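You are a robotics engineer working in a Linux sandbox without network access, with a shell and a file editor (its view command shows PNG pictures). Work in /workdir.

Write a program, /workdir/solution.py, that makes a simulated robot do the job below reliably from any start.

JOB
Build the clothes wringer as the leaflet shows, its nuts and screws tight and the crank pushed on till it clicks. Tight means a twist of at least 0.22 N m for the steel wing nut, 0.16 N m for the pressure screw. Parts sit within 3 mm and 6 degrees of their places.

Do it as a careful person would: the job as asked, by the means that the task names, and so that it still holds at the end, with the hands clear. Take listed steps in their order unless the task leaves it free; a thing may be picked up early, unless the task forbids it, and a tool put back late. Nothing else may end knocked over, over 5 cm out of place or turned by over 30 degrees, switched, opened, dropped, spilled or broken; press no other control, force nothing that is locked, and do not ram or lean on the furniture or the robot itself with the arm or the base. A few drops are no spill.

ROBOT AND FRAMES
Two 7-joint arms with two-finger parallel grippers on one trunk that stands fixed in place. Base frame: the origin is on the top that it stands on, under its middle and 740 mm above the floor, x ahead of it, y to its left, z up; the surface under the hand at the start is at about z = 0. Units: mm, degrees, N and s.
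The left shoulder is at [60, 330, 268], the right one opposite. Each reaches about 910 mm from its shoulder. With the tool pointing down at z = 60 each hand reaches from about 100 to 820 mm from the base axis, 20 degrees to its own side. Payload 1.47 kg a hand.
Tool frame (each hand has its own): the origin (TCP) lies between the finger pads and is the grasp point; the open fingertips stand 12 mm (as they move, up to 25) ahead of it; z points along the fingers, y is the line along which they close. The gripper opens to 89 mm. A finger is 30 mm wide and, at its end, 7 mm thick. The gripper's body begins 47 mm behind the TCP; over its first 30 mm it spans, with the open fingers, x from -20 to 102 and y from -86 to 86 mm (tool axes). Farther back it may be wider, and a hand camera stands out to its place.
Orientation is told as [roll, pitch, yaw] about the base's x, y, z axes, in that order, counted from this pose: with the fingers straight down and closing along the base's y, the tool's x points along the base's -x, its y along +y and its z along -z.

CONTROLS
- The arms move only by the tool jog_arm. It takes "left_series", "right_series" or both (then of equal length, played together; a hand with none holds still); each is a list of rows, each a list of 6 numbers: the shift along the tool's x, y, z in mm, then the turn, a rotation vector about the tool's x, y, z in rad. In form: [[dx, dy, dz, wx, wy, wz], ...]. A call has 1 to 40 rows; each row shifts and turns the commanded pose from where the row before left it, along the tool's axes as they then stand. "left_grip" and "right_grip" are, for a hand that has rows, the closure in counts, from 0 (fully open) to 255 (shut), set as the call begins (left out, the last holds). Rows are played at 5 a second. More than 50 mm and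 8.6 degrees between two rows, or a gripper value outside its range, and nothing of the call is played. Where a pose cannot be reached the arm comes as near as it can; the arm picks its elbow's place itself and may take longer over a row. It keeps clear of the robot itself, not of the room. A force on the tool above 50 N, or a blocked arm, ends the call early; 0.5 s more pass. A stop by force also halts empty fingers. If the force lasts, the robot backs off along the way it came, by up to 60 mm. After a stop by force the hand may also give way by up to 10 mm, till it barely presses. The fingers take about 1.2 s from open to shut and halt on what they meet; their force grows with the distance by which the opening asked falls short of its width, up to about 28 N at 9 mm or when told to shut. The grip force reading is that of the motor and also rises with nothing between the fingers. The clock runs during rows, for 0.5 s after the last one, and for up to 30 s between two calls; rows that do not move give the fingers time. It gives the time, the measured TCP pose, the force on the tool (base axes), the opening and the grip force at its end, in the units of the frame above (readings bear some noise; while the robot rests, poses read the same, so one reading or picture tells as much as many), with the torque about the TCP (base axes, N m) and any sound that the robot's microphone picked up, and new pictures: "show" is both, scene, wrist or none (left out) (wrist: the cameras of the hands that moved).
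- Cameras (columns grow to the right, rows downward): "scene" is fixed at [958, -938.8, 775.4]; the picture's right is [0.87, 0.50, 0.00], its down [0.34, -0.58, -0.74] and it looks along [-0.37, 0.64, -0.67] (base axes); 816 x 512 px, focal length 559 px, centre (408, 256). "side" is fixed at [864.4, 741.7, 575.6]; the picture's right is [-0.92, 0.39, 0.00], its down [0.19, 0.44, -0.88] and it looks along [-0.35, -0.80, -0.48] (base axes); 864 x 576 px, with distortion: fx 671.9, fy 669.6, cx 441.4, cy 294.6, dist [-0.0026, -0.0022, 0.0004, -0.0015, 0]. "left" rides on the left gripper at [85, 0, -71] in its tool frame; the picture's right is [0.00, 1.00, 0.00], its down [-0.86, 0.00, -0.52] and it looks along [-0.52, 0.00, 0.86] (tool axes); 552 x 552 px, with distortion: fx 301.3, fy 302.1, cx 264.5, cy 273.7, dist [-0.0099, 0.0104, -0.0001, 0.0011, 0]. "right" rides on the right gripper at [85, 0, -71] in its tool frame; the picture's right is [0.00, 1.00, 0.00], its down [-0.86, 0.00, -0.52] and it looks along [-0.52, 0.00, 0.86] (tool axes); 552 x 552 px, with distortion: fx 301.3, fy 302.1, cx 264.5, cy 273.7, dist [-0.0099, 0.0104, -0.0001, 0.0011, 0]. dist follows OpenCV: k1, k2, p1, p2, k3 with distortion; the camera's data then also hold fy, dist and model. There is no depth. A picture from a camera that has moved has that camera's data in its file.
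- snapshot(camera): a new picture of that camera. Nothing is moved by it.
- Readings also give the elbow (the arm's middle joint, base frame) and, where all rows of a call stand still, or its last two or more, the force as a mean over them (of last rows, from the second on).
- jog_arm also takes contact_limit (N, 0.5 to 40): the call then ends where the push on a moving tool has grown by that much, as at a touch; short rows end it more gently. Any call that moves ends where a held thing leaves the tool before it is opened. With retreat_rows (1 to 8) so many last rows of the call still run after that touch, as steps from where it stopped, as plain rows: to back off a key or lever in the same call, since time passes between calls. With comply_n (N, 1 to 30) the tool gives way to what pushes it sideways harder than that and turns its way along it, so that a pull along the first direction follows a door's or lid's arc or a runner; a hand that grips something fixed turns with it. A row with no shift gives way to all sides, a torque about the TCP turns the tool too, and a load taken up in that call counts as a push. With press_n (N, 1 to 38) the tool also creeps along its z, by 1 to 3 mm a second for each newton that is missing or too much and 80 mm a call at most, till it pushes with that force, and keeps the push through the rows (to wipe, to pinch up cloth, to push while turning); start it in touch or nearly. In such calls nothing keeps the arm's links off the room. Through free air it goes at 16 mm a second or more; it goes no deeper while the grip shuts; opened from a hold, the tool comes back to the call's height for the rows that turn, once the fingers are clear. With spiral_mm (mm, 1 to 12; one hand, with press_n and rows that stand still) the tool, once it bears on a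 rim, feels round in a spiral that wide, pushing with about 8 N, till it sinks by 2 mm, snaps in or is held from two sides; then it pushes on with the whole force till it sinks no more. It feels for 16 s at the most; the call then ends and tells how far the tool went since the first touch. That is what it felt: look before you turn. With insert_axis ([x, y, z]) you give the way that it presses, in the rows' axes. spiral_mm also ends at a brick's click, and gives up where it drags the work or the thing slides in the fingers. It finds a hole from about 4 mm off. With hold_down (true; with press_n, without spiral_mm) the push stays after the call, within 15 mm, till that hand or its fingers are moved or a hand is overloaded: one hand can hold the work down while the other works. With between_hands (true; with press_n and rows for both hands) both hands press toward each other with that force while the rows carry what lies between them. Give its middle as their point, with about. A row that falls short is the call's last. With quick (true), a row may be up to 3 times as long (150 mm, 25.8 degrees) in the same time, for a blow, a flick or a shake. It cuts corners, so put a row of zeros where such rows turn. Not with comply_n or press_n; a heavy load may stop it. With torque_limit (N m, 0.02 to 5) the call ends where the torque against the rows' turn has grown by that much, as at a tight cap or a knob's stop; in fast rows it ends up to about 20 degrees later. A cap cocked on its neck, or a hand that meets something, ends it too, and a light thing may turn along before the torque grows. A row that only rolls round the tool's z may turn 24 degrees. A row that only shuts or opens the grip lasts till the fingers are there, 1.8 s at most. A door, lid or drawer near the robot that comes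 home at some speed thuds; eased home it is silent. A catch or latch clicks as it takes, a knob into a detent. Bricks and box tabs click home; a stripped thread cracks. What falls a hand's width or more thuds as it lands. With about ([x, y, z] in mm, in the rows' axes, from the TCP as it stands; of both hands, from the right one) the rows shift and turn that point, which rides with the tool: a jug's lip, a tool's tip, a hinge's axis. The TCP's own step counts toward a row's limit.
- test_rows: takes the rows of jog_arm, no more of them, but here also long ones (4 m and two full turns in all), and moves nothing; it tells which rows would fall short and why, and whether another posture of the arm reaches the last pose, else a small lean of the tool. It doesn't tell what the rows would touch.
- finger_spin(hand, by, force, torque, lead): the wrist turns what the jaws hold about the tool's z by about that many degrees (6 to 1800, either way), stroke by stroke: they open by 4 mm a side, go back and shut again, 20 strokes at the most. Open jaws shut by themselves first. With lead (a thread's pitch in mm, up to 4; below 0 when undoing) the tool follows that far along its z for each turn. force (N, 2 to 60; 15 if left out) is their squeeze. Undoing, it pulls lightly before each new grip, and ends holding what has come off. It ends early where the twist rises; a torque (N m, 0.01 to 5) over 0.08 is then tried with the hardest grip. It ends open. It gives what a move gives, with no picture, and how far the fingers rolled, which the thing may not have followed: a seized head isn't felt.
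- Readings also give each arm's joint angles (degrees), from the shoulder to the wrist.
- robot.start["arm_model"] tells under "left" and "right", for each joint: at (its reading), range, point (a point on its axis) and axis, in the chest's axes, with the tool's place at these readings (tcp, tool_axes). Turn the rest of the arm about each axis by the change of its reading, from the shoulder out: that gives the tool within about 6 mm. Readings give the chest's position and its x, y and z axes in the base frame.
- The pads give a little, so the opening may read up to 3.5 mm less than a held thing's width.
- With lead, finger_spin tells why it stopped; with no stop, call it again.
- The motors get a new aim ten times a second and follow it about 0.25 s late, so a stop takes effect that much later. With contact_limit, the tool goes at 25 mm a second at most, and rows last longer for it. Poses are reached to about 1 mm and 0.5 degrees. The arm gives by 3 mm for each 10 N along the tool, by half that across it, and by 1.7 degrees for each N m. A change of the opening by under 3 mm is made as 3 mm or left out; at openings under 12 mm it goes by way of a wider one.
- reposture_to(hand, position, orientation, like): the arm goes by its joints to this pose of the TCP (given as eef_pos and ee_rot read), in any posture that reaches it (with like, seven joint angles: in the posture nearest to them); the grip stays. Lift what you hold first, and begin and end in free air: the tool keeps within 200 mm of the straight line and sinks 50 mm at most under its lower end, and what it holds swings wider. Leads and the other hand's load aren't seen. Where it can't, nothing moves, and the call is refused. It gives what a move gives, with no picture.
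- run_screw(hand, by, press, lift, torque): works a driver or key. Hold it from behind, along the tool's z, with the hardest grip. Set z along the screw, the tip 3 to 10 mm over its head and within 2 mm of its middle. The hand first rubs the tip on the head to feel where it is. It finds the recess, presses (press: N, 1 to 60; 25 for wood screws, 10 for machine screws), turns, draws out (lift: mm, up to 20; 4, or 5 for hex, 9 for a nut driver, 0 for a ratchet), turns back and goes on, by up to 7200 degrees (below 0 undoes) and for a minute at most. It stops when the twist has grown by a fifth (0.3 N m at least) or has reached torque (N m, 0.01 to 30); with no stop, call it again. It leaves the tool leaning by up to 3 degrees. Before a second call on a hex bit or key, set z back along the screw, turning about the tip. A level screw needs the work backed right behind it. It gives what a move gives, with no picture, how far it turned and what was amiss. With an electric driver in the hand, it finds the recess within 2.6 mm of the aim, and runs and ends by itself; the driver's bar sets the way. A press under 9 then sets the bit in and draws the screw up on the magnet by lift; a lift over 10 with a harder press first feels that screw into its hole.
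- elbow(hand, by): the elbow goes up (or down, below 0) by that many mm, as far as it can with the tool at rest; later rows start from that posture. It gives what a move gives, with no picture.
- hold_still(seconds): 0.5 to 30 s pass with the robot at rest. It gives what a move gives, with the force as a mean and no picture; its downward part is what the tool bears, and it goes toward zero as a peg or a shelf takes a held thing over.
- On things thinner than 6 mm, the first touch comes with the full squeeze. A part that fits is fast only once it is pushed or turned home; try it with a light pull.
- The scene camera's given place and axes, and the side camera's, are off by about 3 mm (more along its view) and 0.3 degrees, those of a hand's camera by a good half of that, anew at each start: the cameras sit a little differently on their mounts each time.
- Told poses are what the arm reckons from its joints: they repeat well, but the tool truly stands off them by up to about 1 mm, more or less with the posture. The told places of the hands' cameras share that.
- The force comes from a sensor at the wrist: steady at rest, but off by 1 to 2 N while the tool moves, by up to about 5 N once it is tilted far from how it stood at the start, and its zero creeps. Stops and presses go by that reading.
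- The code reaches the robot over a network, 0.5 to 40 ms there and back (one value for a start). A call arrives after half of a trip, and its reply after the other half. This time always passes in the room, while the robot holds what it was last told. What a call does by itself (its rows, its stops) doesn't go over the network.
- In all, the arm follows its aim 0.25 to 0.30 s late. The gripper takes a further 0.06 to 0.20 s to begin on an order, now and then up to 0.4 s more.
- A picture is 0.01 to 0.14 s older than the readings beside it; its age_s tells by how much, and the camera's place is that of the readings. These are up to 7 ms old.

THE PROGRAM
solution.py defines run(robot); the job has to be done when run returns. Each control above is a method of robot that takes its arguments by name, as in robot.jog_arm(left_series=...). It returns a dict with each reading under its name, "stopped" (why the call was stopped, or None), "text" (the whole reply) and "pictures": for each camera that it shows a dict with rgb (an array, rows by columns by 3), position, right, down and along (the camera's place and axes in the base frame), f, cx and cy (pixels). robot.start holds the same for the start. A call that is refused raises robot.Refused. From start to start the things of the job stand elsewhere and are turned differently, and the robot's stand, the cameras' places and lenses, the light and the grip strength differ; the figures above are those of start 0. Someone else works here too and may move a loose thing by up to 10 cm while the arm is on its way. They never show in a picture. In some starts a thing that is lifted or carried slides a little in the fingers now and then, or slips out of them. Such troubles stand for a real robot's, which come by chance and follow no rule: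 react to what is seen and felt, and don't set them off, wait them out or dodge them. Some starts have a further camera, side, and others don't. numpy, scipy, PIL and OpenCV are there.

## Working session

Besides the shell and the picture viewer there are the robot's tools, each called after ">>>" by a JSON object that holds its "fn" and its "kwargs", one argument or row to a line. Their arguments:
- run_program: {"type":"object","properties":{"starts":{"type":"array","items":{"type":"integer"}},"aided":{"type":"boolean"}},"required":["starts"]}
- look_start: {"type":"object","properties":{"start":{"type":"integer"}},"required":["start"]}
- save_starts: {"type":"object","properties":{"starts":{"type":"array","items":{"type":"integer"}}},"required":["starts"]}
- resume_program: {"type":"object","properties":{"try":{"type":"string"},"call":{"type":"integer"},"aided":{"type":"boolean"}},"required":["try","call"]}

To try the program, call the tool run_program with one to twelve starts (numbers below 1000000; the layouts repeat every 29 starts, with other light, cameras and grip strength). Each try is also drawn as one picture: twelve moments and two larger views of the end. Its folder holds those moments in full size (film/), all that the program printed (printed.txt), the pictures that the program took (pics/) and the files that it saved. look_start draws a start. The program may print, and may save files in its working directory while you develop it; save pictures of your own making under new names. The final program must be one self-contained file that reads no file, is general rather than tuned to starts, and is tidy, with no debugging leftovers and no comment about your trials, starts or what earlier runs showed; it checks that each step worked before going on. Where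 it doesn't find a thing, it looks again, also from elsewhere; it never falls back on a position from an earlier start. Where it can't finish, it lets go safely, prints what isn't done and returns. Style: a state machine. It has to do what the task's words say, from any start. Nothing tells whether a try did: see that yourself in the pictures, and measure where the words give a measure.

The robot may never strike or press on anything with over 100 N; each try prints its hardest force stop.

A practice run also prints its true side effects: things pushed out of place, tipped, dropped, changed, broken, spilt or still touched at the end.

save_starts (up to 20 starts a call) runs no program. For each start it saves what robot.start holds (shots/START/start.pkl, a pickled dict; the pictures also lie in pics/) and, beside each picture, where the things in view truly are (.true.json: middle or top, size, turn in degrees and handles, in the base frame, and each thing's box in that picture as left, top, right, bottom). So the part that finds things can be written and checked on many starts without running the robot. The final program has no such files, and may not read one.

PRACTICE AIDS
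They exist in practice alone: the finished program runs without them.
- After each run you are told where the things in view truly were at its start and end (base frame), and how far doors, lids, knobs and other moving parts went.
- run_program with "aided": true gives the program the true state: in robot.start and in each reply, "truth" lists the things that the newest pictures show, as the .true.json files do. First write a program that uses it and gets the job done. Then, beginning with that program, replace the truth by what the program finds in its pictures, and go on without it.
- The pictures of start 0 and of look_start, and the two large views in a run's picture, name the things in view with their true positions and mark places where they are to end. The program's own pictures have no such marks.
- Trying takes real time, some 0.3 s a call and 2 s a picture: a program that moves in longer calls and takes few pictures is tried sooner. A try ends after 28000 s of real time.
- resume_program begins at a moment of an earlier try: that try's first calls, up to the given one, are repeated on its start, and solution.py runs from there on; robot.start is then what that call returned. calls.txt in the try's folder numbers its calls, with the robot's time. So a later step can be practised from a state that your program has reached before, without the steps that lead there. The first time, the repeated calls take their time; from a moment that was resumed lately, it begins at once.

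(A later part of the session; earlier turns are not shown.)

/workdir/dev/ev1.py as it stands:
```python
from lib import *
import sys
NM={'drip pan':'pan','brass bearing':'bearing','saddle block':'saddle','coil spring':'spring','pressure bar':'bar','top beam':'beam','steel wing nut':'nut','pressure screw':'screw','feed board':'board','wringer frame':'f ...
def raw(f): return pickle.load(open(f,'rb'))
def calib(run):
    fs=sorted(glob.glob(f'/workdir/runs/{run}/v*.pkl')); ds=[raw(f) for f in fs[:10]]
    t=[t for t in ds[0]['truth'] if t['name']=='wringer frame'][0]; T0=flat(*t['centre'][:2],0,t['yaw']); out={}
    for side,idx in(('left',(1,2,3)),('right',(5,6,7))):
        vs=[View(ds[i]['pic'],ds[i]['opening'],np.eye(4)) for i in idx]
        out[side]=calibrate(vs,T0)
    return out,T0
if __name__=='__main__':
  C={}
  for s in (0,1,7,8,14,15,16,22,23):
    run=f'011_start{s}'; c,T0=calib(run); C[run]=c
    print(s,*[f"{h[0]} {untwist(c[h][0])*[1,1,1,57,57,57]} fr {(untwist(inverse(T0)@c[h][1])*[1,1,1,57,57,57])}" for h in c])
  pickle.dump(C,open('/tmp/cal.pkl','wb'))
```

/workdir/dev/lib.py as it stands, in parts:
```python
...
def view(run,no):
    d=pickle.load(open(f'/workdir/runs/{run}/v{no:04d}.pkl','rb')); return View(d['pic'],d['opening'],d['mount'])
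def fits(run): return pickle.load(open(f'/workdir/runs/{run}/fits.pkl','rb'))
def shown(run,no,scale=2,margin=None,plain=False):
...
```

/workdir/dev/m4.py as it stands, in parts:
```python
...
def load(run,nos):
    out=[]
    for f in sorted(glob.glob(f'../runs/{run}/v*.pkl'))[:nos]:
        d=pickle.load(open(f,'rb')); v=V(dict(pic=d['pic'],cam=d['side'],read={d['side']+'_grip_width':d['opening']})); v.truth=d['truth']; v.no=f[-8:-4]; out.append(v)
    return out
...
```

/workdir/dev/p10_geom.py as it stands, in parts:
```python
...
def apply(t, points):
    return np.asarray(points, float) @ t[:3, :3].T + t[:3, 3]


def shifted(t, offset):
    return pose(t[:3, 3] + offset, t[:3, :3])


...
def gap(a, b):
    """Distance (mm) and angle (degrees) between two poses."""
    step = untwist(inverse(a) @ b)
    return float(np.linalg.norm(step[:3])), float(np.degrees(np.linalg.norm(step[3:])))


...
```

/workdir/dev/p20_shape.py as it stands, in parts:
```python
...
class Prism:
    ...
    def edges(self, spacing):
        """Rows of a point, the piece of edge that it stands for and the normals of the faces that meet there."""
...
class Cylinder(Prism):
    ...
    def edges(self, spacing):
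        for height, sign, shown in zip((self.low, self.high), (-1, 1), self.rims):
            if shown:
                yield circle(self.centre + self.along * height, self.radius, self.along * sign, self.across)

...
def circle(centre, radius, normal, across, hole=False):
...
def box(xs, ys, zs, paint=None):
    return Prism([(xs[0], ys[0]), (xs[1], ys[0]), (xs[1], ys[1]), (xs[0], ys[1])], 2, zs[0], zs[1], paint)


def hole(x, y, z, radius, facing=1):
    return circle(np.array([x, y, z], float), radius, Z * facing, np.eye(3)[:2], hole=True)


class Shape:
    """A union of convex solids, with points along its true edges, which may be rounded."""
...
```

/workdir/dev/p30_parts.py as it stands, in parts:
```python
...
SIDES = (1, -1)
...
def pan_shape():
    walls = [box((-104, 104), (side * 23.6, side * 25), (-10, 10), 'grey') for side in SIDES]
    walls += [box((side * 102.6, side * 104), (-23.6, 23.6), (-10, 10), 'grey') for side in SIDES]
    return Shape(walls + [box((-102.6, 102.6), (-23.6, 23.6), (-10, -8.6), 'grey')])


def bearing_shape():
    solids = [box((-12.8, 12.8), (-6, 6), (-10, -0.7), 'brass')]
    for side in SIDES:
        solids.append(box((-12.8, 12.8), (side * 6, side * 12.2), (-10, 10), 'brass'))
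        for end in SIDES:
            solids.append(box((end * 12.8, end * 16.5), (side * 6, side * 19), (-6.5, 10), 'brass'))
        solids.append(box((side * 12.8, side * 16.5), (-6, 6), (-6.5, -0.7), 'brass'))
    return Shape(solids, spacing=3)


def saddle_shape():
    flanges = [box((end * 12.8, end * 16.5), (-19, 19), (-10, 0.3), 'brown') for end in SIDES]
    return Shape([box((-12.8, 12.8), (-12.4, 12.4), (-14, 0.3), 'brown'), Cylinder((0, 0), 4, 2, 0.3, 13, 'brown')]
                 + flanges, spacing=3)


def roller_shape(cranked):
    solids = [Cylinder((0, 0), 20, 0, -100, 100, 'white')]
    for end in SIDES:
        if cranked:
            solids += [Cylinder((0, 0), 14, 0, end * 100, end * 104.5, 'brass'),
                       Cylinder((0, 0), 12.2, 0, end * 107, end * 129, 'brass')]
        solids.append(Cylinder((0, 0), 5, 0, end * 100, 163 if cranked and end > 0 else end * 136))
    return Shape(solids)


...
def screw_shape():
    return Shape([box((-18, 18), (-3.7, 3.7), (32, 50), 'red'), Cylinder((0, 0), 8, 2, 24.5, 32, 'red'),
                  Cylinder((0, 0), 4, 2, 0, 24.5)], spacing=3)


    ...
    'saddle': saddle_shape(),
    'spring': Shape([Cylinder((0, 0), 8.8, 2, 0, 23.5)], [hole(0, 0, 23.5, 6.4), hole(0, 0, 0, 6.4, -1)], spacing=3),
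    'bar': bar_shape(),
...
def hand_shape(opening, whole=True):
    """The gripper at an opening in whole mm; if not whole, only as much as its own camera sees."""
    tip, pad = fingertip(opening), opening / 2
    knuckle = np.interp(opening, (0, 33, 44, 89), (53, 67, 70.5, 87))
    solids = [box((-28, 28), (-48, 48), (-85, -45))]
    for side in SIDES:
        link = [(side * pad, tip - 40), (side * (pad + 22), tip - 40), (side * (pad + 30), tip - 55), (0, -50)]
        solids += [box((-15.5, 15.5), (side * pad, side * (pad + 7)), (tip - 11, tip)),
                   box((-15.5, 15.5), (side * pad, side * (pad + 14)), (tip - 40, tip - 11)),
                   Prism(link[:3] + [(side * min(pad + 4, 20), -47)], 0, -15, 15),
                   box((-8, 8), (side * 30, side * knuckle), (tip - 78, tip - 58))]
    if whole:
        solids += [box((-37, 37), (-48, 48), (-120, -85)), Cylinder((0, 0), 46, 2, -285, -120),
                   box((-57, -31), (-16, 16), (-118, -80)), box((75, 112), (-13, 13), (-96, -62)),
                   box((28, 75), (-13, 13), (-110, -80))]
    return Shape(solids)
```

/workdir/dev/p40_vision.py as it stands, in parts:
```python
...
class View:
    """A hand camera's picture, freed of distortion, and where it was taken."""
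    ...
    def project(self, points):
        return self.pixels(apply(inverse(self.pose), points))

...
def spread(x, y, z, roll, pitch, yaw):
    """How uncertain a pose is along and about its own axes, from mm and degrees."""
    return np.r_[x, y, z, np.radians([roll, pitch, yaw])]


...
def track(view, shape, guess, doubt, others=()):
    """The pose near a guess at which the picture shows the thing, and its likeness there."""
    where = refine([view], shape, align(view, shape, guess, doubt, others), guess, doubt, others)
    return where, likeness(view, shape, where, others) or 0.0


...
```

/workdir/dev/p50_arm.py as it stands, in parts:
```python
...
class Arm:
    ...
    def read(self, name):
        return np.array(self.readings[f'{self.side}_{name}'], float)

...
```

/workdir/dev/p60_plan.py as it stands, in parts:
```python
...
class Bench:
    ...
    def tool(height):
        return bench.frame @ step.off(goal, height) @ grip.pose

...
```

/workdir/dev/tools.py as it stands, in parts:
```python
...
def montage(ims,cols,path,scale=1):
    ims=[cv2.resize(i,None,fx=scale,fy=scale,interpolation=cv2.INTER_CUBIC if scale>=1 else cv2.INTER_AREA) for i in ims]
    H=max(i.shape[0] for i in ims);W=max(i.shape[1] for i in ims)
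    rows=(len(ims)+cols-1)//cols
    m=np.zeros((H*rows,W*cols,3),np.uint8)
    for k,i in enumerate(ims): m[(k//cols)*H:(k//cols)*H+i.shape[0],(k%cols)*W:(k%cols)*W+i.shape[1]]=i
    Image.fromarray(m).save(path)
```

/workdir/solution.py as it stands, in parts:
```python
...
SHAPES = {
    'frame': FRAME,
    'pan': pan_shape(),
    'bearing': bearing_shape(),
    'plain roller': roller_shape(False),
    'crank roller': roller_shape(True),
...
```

```bash
cd /workdir/dev; ls ../runs/011_start22/v*.pkl | tail -4 | tr '\n' ' '; python - <<'E'
from lib import *
from PIL import Image
a=shown('011_start22',37,1.3); im=np.array(Image.open('/workdir/runs/011_start22/film.png').convert('RGB'))[600:,:]
montage([a,im],2,'/workdir/pics/m.png')
d=pickle.load(open('/workdir/runs/011_start22/v0037.pkl','rb'))
for t in d['truth']:
    if 'board' in t['name'] or 'frame' in t['name']: print({k:v for k,v in t.items() if k!='box'})
E
grep -E "down|fit" ../runs/011_start22/log.txt | sed -n '30,62p' | cut -c1-100 | awk '{printf "%s | ", $3" "$4" "$5" "$6" "$7} END{print ""}'
```

```text
../runs/011_start22/v0180.pkl ../runs/011_start22/v0182.pkl ../runs/011_start22/v0229.pkl ../runs/011_start22/v0231.pkl {'name': 'wringer frame', 'centre': [454.0, -201.0, 104.0], 'size': [280.0, 150.0, 208.0], 'yaw': 83.0, 'tilt': 0, 'foot_top_z': [0.0, 208.0]}
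{'name': 'feed board', 'centre': [526.0, -621.0, 20.0], 'size': [260.0, 44.0, 12.0], 'yaw': 179.0, 'tilt': 0, 'foot_top_z': [14.0, 26.0]}
{'name': 'feed board', 'centre': [392.0, -193.0, 92.0], 'size': [260.0, 44.0, 12.0], 'yaw': 84.0, 'tilt': 17, 'foot_top_z': [80.0, 105.0]}
4.8 [ 0.52 -0.66 2.09] | 5.2 [ 0.5 -0.63 2.09] | 5.4 [ 0.49 -0.38 2.29] | 5.2 [ 0.52 -0.94 1.63] | 4.7 [ 0.56 -0.56 1.96] | 4.5 [ 0.48 -0.76 1.7 | board d [ 0. 1.22 | board d [ 0.07 0.27 | board d [ 0. 0.03 | board d [ 0. 0.28 | 6.4 [-0.87 -0.7 0.35] [ | 6.6 [-0.11 0.4 0.41] [ | 6.5 [-0.83 0.55 0.41] [ | 6.9 [-0.89 2.06 -0.56] [-0.39 | 7.1 [-1.05 1.38 -0.54] [-0.11 | 6.9 [-0.53 1.34 -0.59] [ | 5.5 [-0.65 -1.2 1.51] [-0.14 | 5.5 [-0.59 -0.32 2.26] [ | 6.7 [-0.99 1.06 0.37] [0.09 | 6.5 [-1.11 0.91 0.15] [-0.24 | 6.7 [-0.54 0.24 0.28] [ | 6.8 [-0.44 0.22 0.28] [ | 7.1 [-0.92 0.81 0.28] [ | 6.6 [-1.04 1.11 -0.89] [0.87 | 7.9 [-1.43 -0.2 1.12] [-0.06 | 6.3 [-0.82 -0.67 1.2 ] | 6.7 [0.17 1.29 0.43] [-0.16 | 4.9 [ 0.33 -1.31 1.59] | 5.0 [1.05 0.29 2.83] [-0.52 | 4.7 [ 0.26 -0.42 2.09] | 4.1 [-0.19 -0.48 1.98] [-0.47 | 4.2 [ 1.34 -0.99 1.19] | 3.8 [-0.17 -0.4 2. ] | 
```

View /workdir/pics/m.png

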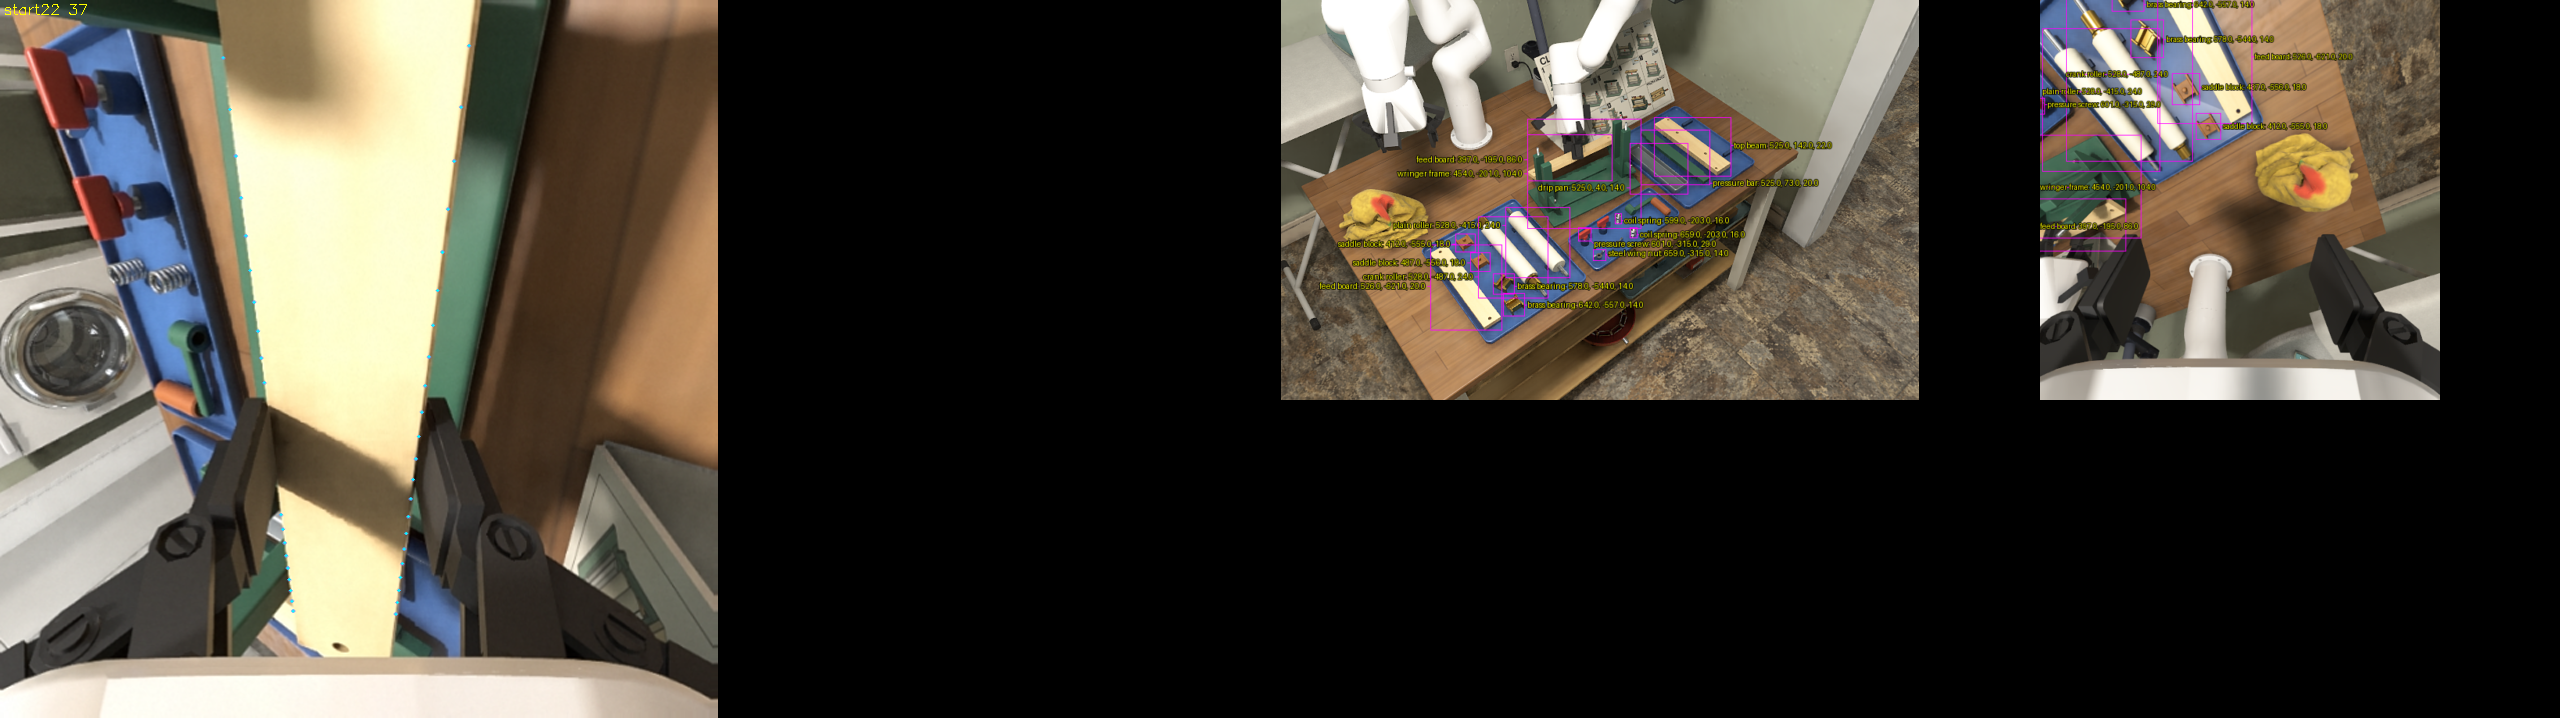

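```bash
cd /workdir/dev; python - <<'E'
import pickle,glob,numpy as np
np.set_printoptions(precision=2,suppress=True,linewidth=170)
A=[]
for f in glob.glob('../runs/011_*/lag.pkl'):
    A+=[(l[2],l[3],l[1]) for l in pickle.load(open(f,'rb')) if l[1]=='right']
for ld in (False,True):
    a=np.array([x[0] for x in A if x[1]==ld]); print(ld,len(a),a.mean(0),a.std(0),np.abs(a).max(0))
E
F='leant on|CONTACT|hardest'; grep -vE "$F" ../runs/011_start0/log.txt | cut -c1-120 | sed -n '/carry: right bearing/,/carry: left bearing/p' | grep -E "down|fit v" | head -24; grep -vE "$F" ../runs/011_start23/log.txt | cut -c1-120 | head -12
```

```text
False 94 [ 0.03  0.09 -0.03 -0.03 -0.03 -0.05] [0.5  0.54 0.46 0.14 0.12 0.16] [1.69 2.06 1.76 0.45 0.3  0.56]
True 63 [-0.08 -0.31 -0.19  0.01 -0.07 -0.04] [0.71 0.68 0.51 0.18 0.21 0.27] [1.59 2.28 1.4  0.36 0.54 0.63]
    fit v52 bearing d [-0.29  0.6  -0.49  0.   -0.23  0.12] like 0.28
    fit v52 bearing d [-0.29  1.17 -1.04  0.02 -1.01  0.2 ] like 0.30
    fit v52 frame d [-0.23 -0.46  0.17 -0.07 -0.03 -0.09] like 0.58
    fit v54 bearing d [-0.04  0.47 -0.49 -0.03 -0.09  0.13] like 0.39
    fit v54 bearing d [-0.06  0.82 -0.82  0.   -0.3   0.24] like 0.39
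    fit v54 frame d [ 0.19 -0.15  0.05 -0.04  0.01 -0.08] like 0.53
    down stop 124.8 [0.2  0.95 0.21] [-0.15  0.71  1.23] [-0.03 -0.01  0.  ]
    down stop 125.9 [0.35 0.09 0.2 ] [-0.33  1.12  1.33] [ 0.01 -0.03 -0.01]
    down stop 126.5 [-1.08 -0.42  0.2 ] [-0.66  0.64  1.13] [ 0.01 -0.1  -0.01]
    down stop 127.3 [ 0.9  -0.89  0.21] [-0.27  0.42  0.23] [-0.06 -0.05  0.  ]
    down stop 126.2 [ 0.94 -0.15  0.2 ] [-0.32  1.22  1.13] [ 0.01 -0.04 -0.01]
    down stop 127.5 [ 0.5  -0.87  0.21] [-0.18  0.41 -0.17] [-0.07 -0.02 -0.01]
    down stop 127.1 [ 0.19 -1.    0.2 ] [-0.35  0.82  1.13] [-0.01  0.   -0.01]
    down stop 125.1 [-1.61  0.81  0.2 ] [0.06 0.9  1.43] [ 0.02  0.01 -0.01]
    down stop 124.5 [-1.08  1.38  0.2 ] [0.05 0.8  1.23] [-0.02  0.03 -0.01]
    down stop 125.6 [1.02 0.3  0.21] [-1.18  0.27  1.23] [-0.01 -0.01 -0.01]
    down stop 127.0 [-0.92 -1.14  0.2 ] [-0.21  1.41  0.83] [-0.07 -0.03 -0.01]
    down stop 126.9 [ 2.39 -0.54  0.41] [-0.58  0.34  0.13] [-0.06 -0.09  0.  ]
    down stop 126.6 [ 2.18 -0.62  0.21] [-1.57  0.49  1.44] [-0.07 -0.05 -0.01]
    down free 51.0 [-0.67  1.9   0.21] [-0.09  0.21  0.33] [-0.02  0.    0.  ]
    fit v82 bearing d [-0.85  1.19 -0.56 -2.65 -0.03 -0.04] like 0.52
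    fit v84 bearing d [ 0.17 -0.91 -1.84 -0.46 -0.13  0.41] like 0.47
    fit v86 bearing d [-0.09 -0.71 -1.8   0.32  0.44  0.86] like 0.44
[0 t=0 r=0] wake: near feed board 
[4 t=9 r=25] find_frame: near feed board 
    fit v5 frame d [-2.57  5.38  0.21  0.09 -0.03  1.43] like 0.34
    fit v5 frame d [-32.12   2.89   0.12   0.09  -0.04  -0.85] like 0.34
    fit v5 frame d [31.51  2.78  0.34  0.06  0.04 -1.55] like 0.31
    fit v5 frame d [ 0.8  -1.25 -0.    0.06  0.01  1.11] like 0.07
[5 t=9 r=27] survey: near feed board 
[25 t=61 r=193] choose: near feed board 
[25 t=61 r=195] search: near feed board 
[27 t=69 r=218] choose: near feed board 
[27 t=69 r=220] search: near feed board 
[29 t=74 r=236] choose: near feed board 
```

```bash
cd /workdir/dev; python - <<'E'
from lib import *
import re
ims=[]
for run,kinds in (('011_start0',('bearing','saddle','spring','pan')),('011_start14',('nut',)),('011_start15',('screw',))):
    F=[f for f in fits(run) if f['state'][0]=='carry']
    for k in kinds:
        no=[f['no'] for f in F if f['kind']==k][2]
        v=view(run,no); f=[f for f in F if f['no']==no and f['kind']==k][0]
        im=shown(run,no,1.6,None,True)
        P,_=v.edges(SHAPES[k],f['where'],[]); 
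        for u in v.project(apply(f['where'],P)): cv2.circle(im,tuple(((u+.5)*1.6*8-4).round().astype(int)),7,(255,0,255),-1,cv2.LINE_AA,3)
        ims.append(im[300:840,200:680])
montage(ims,3,'/workdir/pics/m.png')
E
```

```text
(no output)
```

View /workdir/pics/m.png

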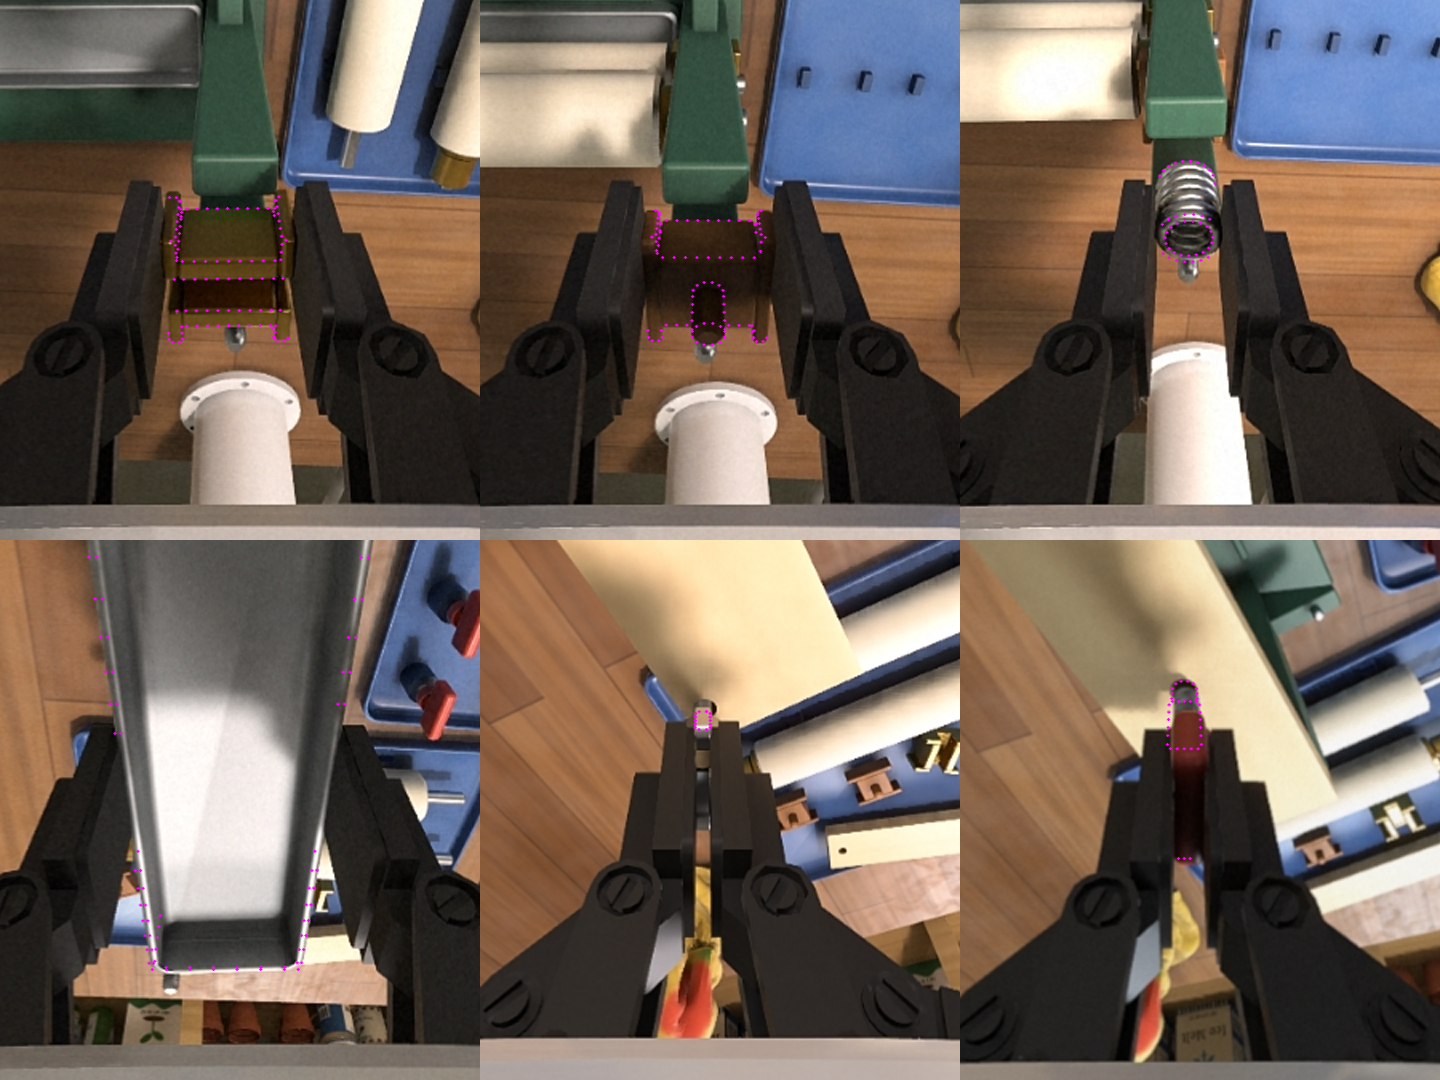

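```bash
cd /workdir/dev; python - <<'E'
s=open('p30_parts.py').read()
s=s.replace("    solids = [box((-28, 28), (-48, 48), (-85, -45))]\n","    solids = [box((-28, 28), (-48, 48), (-85, -45)) if whole else box((-24, 24), (-90, 90), (-85, -49.5))]\n")
open('p30_parts.py','w').write(s)
E
cat > ev3.py <<'E'
from ev1 import *
C=pickle.load(open('/tmp/cal.pkl','rb')); R={}
rs=[float(a) for a in sys.argv[1].split(',')]
for run in C:
    seen=set()
    for f in fits(run):
        k=f['kind']
        if f['state'][0]!='carry' or k=='frame' or f['no'] in seen or (len(sys.argv)>2 and k not in sys.argv[2:]): continue
        seen.add(f['no'])
        if len(R.get((k,rs[0]),[]))>=8: continue
        d=raw(f'/workdir/runs/{run}/v{f["no"]:04d}.pkl'); v=View(d['pic'],d['opening'],C[run][d['side']][0]); sh=SHAPES[k]
        c=[t for t in d['truth'] if NM.get(t['name'],t['name'])==k]
        if not c: continue
        t=min(c,key=lambda t:np.linalg.norm(np.array(t['centre'])-f['where'][:3,3]))
        w0=shifted(f['where'],t['centre']-apply(f['where'],(sh.low+sh.high)/2))
        if gap(w0,f['where'])[0]>15: continue
        for r in rs:
            sh.rounding=r
            w,l=track(v,sh,w0,spread(3,3,3,.5,.5,.5),[(SHAPES[a],b) for a,b in f['others']])
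            R.setdefault((k,r),[]).append(np.r_[(w-w0)[:3,3]@v.tool[:3,:3],l])
for k in sorted(R): print(f'{k[0]:13s}',k[1],len(R[k]),np.mean(R[k],0),np.std(R[k],0))
E
export OMP_NUM_THREADS=1 OPENBLAS_NUM_THREADS=1; python ev3.py 0,1,2 pan bearing saddle spring nut screw >/tmp/a0 & python ev3.py 0,1,2.5 'plain roller' 'crank roller' beam board > /tmp/a1; wait; cat /tmp/a0 /tmp/a1
```

```text
bearing       0.0 8 [-2.06 -0.18  1.69  0.34] [0.75 0.37 0.69 0.04]
bearing       1.0 8 [-0.98 -0.21  0.28  0.35] [0.27 0.42 0.6  0.04]
bearing       2.0 8 [-0.99 -0.09 -0.59  0.32] [0.3  0.41 0.46 0.04]
nut           0.0 4 [0. 0. 0. 0.] [0. 0. 0. 0.]
nut           1.0 4 [0. 0. 0. 0.] [0. 0. 0. 0.]
nut           2.0 4 [0. 0. 0. 0.] [0. 0. 0. 0.]
pan           0.0 4 [-3.65  0.39  2.61  0.65] [1.34 0.29 0.81 0.02]
pan           1.0 4 [-3.52  0.18  2.56  0.65] [0.69 0.47 0.92 0.03]
pan           2.0 4 [-2.65  0.06  0.91  0.64] [1.58 0.61 0.83 0.04]
saddle        0.0 4 [-1.18 -0.25  0.93  0.48] [0.42 0.18 0.56 0.12]
saddle        1.0 4 [-1.04 -0.26  0.13  0.45] [1.09 0.14 1.13 0.1 ]
saddle        2.0 4 [-0.64 -0.23 -0.8   0.41] [1.37 0.13 1.12 0.06]
screw         0.0 2 [-1.06  0.28  1.23  0.51] [2.78 0.4  2.02 0.2 ]
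screw         1.0 2 [ 0.52  0.31 -0.52  0.51] [2.79 0.43 2.04 0.18]
screw         2.0 2 [ 2.02  0.34 -2.16  0.45] [2.68 0.49 1.93 0.17]
spring        0.0 8 [-6.2   0.43  5.85  0.52] [0.94 0.21 0.98 0.03]
spring        1.0 8 [-5.05  0.35  4.73  0.55] [1.06 0.31 1.18 0.03]
spring        2.0 8 [-3.91  0.31  3.57  0.58] [1.31 0.28 1.34 0.03]
beam          0.0 8 [ 0.25 -0.14 -0.28  0.86] [0.53 0.61 0.28 0.05]
beam          1.0 8 [ 0.59 -0.14 -0.84  0.86] [0.52 0.61 0.28 0.04]
beam          2.5 8 [ 0.92 -0.1  -1.54  0.83] [0.55 0.68 0.27 0.03]
board         0.0 8 [-0.16 -0.89 -0.06  0.71] [1.37 0.31 0.86 0.18]
board         1.0 8 [ 0.15 -1.03 -0.57  0.73] [0.53 0.24 0.68 0.14]
board         2.5 8 [ 0.72 -1.34 -1.64  0.75] [0.68 0.24 1.08 0.08]
crank roller  0.0 8 [-0.35 -0.8  -0.24  0.35] [2.84 0.73 1.37 0.19]
crank roller  1.0 8 [-0.43 -1.58 -0.    0.39] [2.64 2.09 0.67 0.21]
crank roller  2.5 8 [-0.75 -0.34 -0.6   0.39] [2.32 1.01 1.38 0.22]
plain roller  0.0 4 [ 2.45  0.11 -0.27  0.82] [0.42 0.45 0.17 0.05]
plain roller  1.0 4 [ 1.73  0.11 -0.28  0.83] [0.31 0.45 0.17 0.06]
plain roller  2.5 4 [ 0.92  0.09 -0.32  0.83] [0.36 0.45 0.14 0.04]
```

```bash
cd /workdir/dev; python - <<'E'
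s=open('p30_parts.py').read()
s=s.replace('''    walls = [box((-104, 104), (side * 23.6, side * 25), (-10, 10), 'grey') for side in SIDES]
    walls += [box((side * 102.6, side * 104), (-23.6, 23.6), (-10, 10), 'grey') for side in SIDES]
    return Shape(walls + [box((-102.6, 102.6), (-23.6, 23.6), (-10, -8.6), 'grey')])''','''    walls = [box((-104, 104), (side * 23.1, side * 24.6), (-10, 10), 'grey') for side in SIDES]
    walls += [box((side * 102.5, side * 104), (-23.1, 23.1), (-10, 10), 'grey') for side in SIDES]
    return Shape(walls + [box((-102.5, 102.5), (-23.1, 23.1), (-10, -8.5), 'grey')], rounding=0.5)''')
s=s.replace("    return Shape(solids, spacing=3)\n\n\ndef saddle","    return Shape(solids, spacing=3, rounding=1.3)\n\n\ndef saddle")
s=s.replace("+ flanges, spacing=3)","+ flanges, spacing=3, rounding=0.8)")
s=s.replace("end * 136))\n    return Shape(solids)","end * 136))\n    return Shape(solids, rounding=2.5)")
s=s.replace("Cylinder((0, 0), 4, 2, 0, 24.5)], spacing=3)","Cylinder((0, 0), 4, 2, 0, 24.5)], spacing=3, rounding=1.0)")
s=s.replace("Shape([Cylinder((0, 0), 8.8, 2, 0, 23.5)], [hole(0, 0, 23.5, 6.4), hole(0, 0, 0, 6.4, -1)], spacing=3)","Shape([Cylinder((0, 0), 8.4, 2, 0, 24)], [hole(0, 0, 23, 5.9), hole(0, 0, 1, 5.9, -1)], 3, 1.5)")
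open('p30_parts.py','w').write(s)
E
export OMP_NUM_THREADS=1 OPENBLAS_NUM_THREADS=1; python ev3.py 0.5,1.5 pan spring; python ev2.py | grep -E "pan|spring"; python - <<'E'
from lib import *
ims=[]
for run in ('011_start0','011_start7'):
    F=[f for f in fits(run) if f['state'][0]=='carry' and f['kind']=='crank roller']
    ims+=[shown(run,no,1) for no in (F[0]['no'],F[2]['no'])][:2 if run[-1]=='0' else 1]
montage(ims,3,'/workdir/pics/m.png')
E
```

```text
pan           0.5 4 [-1.92  0.22  0.88  0.67] [1.45 0.42 0.6  0.04]
pan           1.5 4 [0.2  0.23 1.06 0.65] [0.48 0.33 0.7  0.03]
spring        0.5 8 [-4.3   0.19  3.93  0.53] [2.72 0.37 4.41 0.07]
spring        1.5 8 [-4.41  0.1   4.83  0.55] [0.86 0.43 0.93 0.06]
pan           2 [1.98 0.09 1.05 0.52] [0.7  0.09 0.73 0.  ]
spring        1 [-1.29  0.28 -1.13  0.63] [0. 0. 0. 0.]
```

View /workdir/pics/m.png

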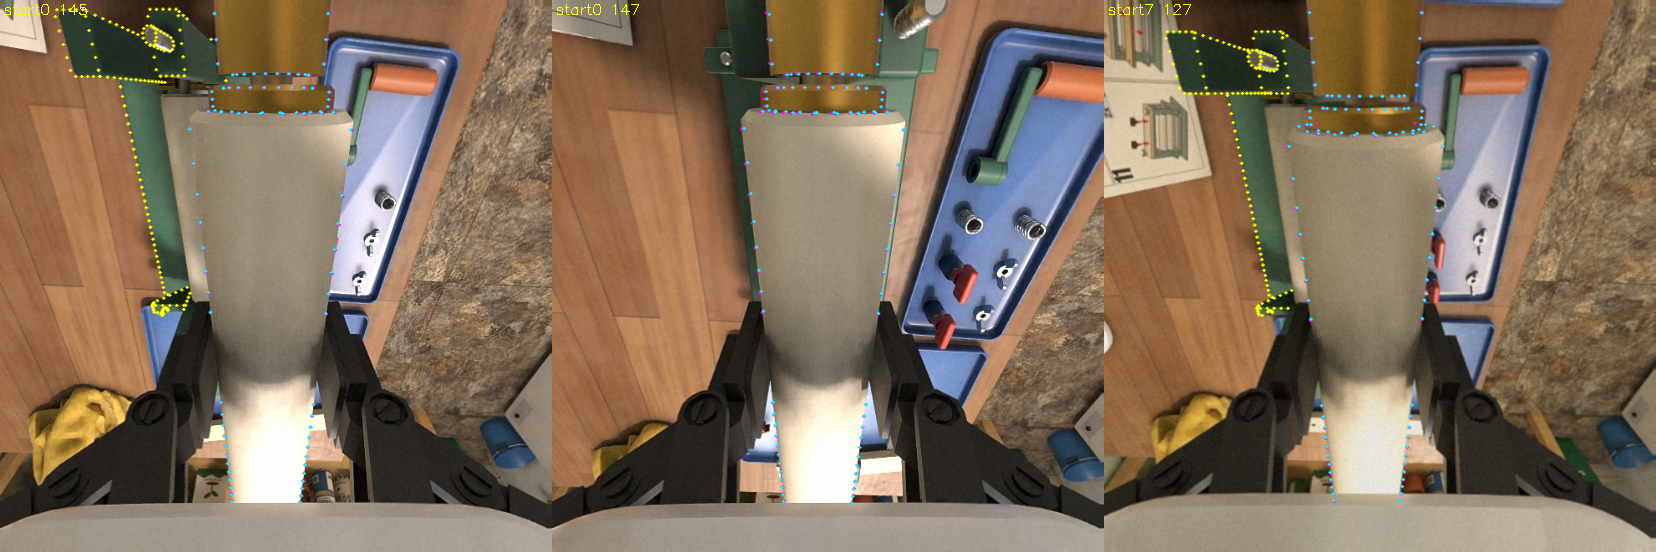

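```bash
cd /workdir/dev; grep -h "stopped in" ../runs/011_start*/log.txt | sed 's/.*hand): //; s/\[.*//' | sort | uniq -c; grep -h -o "'[a-z ]*:[^']*'" ../runs/011_start*/log.txt | sed 's/[0-9.]*//g' | sort | uniq -c; cat t6.py | head -50; cat fake.py | head -60
```

```text
    847 CONTACT 
      3 the arm was blocked (forearm on something outside); the commanded pose is now the measured one
      3 the arm was blocked (forearm on something outside); the commanded pose is now the measured one 
      1 the held thing left the tool; the commanded pose is now the measured one
      1 the held thing left the tool; the commanded pose is now the measured one 
      9 the torque grew by the amount asked; the commanded pose is now the measured one 
      2 ': rows}, **options)['
      6 'fingers rolled: '
      3 'stops so far: '
      6 'strokes: '
from t1 import *
import sys
for s in map(int,sys.argv[1].split(',')):
    S=pickle.load(open(f'../runs/009_start{s}/shots.pkl','rb')); tr=truth(S); F=[T for k,T,_ in tr if k=='frame'][0]
    if F[1,0]<0: F=F@flat(0,0,0,180)
    vs=[mk(x) for x in S]; b=Bench(F); t0=time.time(); sg=[]
    for i,c in ((2,(520,F[1,3]+330)),(3,(520,F[1,3]-330)),(4,(630,F[1,3]))):
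        b.add_tray(vs[i],{2:1,3:-1,4:0}[i],c); sg+=b.sightings(vs[i],list(KINDS)[1:],c,200)
    b.take_in(sg,.55); sc={id(t):q for q,t in sg}
    err=lambda t: min([np.linalg.norm((T-t.pose)[:2,3]) for k,T,_ in tr if k==t.kind and k not in('nut','screw')],default=0)
    print(s,round(time.time()-t0),'s',b.missing(),[(t.kind,round(sc[id(t)],2),round(err(t))) for t in b.things if sc[id(t)]<.8 or err(t)>5],len(b.trays))
    d=pickle.load(open(f'../shots/{s}/start.pkl','rb')); arms=[Arm(None,h,d) for h in ('left','right')]
    if len(sys.argv)>2:
      for st in STEPS:
        t0=time.time()
        if st.aslant: pickle.dump(([(t.kind,t.pose,t.seat) for t in b.things],b.trays,F),open(f'/tmp/bench{s}_{st.name.split()[0]}.pkl','wb'))
        p=make_plan(b,arms,b.loose(st.kind),st)
        if not p: print(' ',st.name,'NONE',round(time.time()-t0,1)); th=(b.loose(st.kind)or[Thing(st.kind,F)])[0]; p=Plan(arms[0],KINDS[st.kind].grips[0],0,st.goals[0],0)
        else:
            th,p=p
            if sys.argv[2]=='p' or st.kind=='crank' or p.grip.cost>.6: print(' ',st.name,p.arm.side,p.grip.pose[:3,3],round(p.grip.cost,1),'open',p.opening,'yaw',round(p.arm.chain.wound_yaw(th.pose@p.grip.pose)),round(p.arm.chain.wound_yaw(F@p.goal@p.grip.pose)),'lean',round(180-tilt_of(p.goal@p.grip.pose)),'rel',p.release,round(time.time()-t0,1))
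        th.seat=p.goal; b.set_frame(F)
"""kinematic dry run with saved pictures only for exceptions in the code"""
import sys,os,pickle,numpy as np
s=int(sys.argv[1]); os.makedirs(f'/tmp/fake_start{s}',exist_ok=True); os.chdir(f'/tmp/fake_start{s}')
G={'__name__':'sol'}; exec(compile(open('/workdir/solution.py').read(),'solution.py','exec'),G); globals().update({k:v for k,v in G.items() if not k.startswith('__')})
d=pickle.load(open(f'/workdir/shots/{s}/start.pkl','rb'))
class R:
    class Refused(Exception): pass
    start=d
    def __init__(s): s.r={k:v for k,v in d.items() if k!='pictures'}; s.p={h:Arm(None,h,d).pose for h in('left','right')}; s.r['t']=0
    def out(s):
        for h,p in s.p.items(): s.r[h+'_eef_pos']=p[:3,3]; s.r[h+'_ee_rot']=Rotation.from_matrix(p[:3,:3]@DOWN).as_euler('xyz',degrees=True)
        return dict(s.r,stopped=None,text='')
    def jog_arm(s,**k):
        for h in s.p:
            for r in k.get(h+'_series',[]):
                a=np.degrees(np.linalg.norm(r[3:])); assert np.linalg.norm(r[:3])<=50 and (a<=8.6 or a<=24 and np.linalg.norm(r[:5])<1e-4),r
                s.p[h]=s.p[h]@twist(np.array(r)); s.r['t']+=.2
            if h+'_grip' in k:
                w=np.interp(-k[h+'_grip'],[-255,-245,-230,-210,-180,-150,-120,-90,-60,-30,0],(0,3.2,7.6,16,26,36.8,46.8,58,68,78.8,88.8))
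                s.r[h+'_grip_width']=w or (JOB[0].plan.grip.width if G['DEV']['state'][0]!='press_crank' else 0)
        s.r['t']+=.5; return s.out()
    def finger_spin(s,**k): return s.out()
    def reposture_to(s,hand,position,orientation,like): s.p[hand]=pose(position,Rotation.from_euler('xyz',orientation,degrees=True).as_matrix()@DOWN); return s.out()
    def snapshot(s,camera):
        c=s.p[camera]@CAMERA; return dict(pictures={camera:dict(d['pictures'][camera],position=c[:3,3],right=c[:3,0],down=c[:3,1],along=c[:3,2])})
JOB=[]
def ff(self):
    JOB.append(self); S=pickle.load(open(f'/workdir/runs/009_start{s}/shots.pkl','rb')); t=[t for t in S[0]['truth0'] if t['name']=='wringer frame'][0]
    F=flat(*t['centre'][:2],0,t['yaw']%180); b=self.bench=Bench(F); sg=[]
    for i,c in ((2,(520,F[1,3]+330)),(3,(520,F[1,3]-330)),(4,(630,F[1,3]))):
        v=View(S[i]['pic'],88,np.eye(4)); b.add_tray(v,{2:1,3:-1,4:0}[i],c); sg+=b.sightings(v,b.missing(),c,200)
    b.take_in(sg,.6); G['track']=lambda v,sh,g,*a:(g,1.); G['refine']=lambda v,sh,w,*a:w; G['likeness']=lambda *a:1.
    return self.choose
G['Job'].find_frame=ff
G['run'](R())
```

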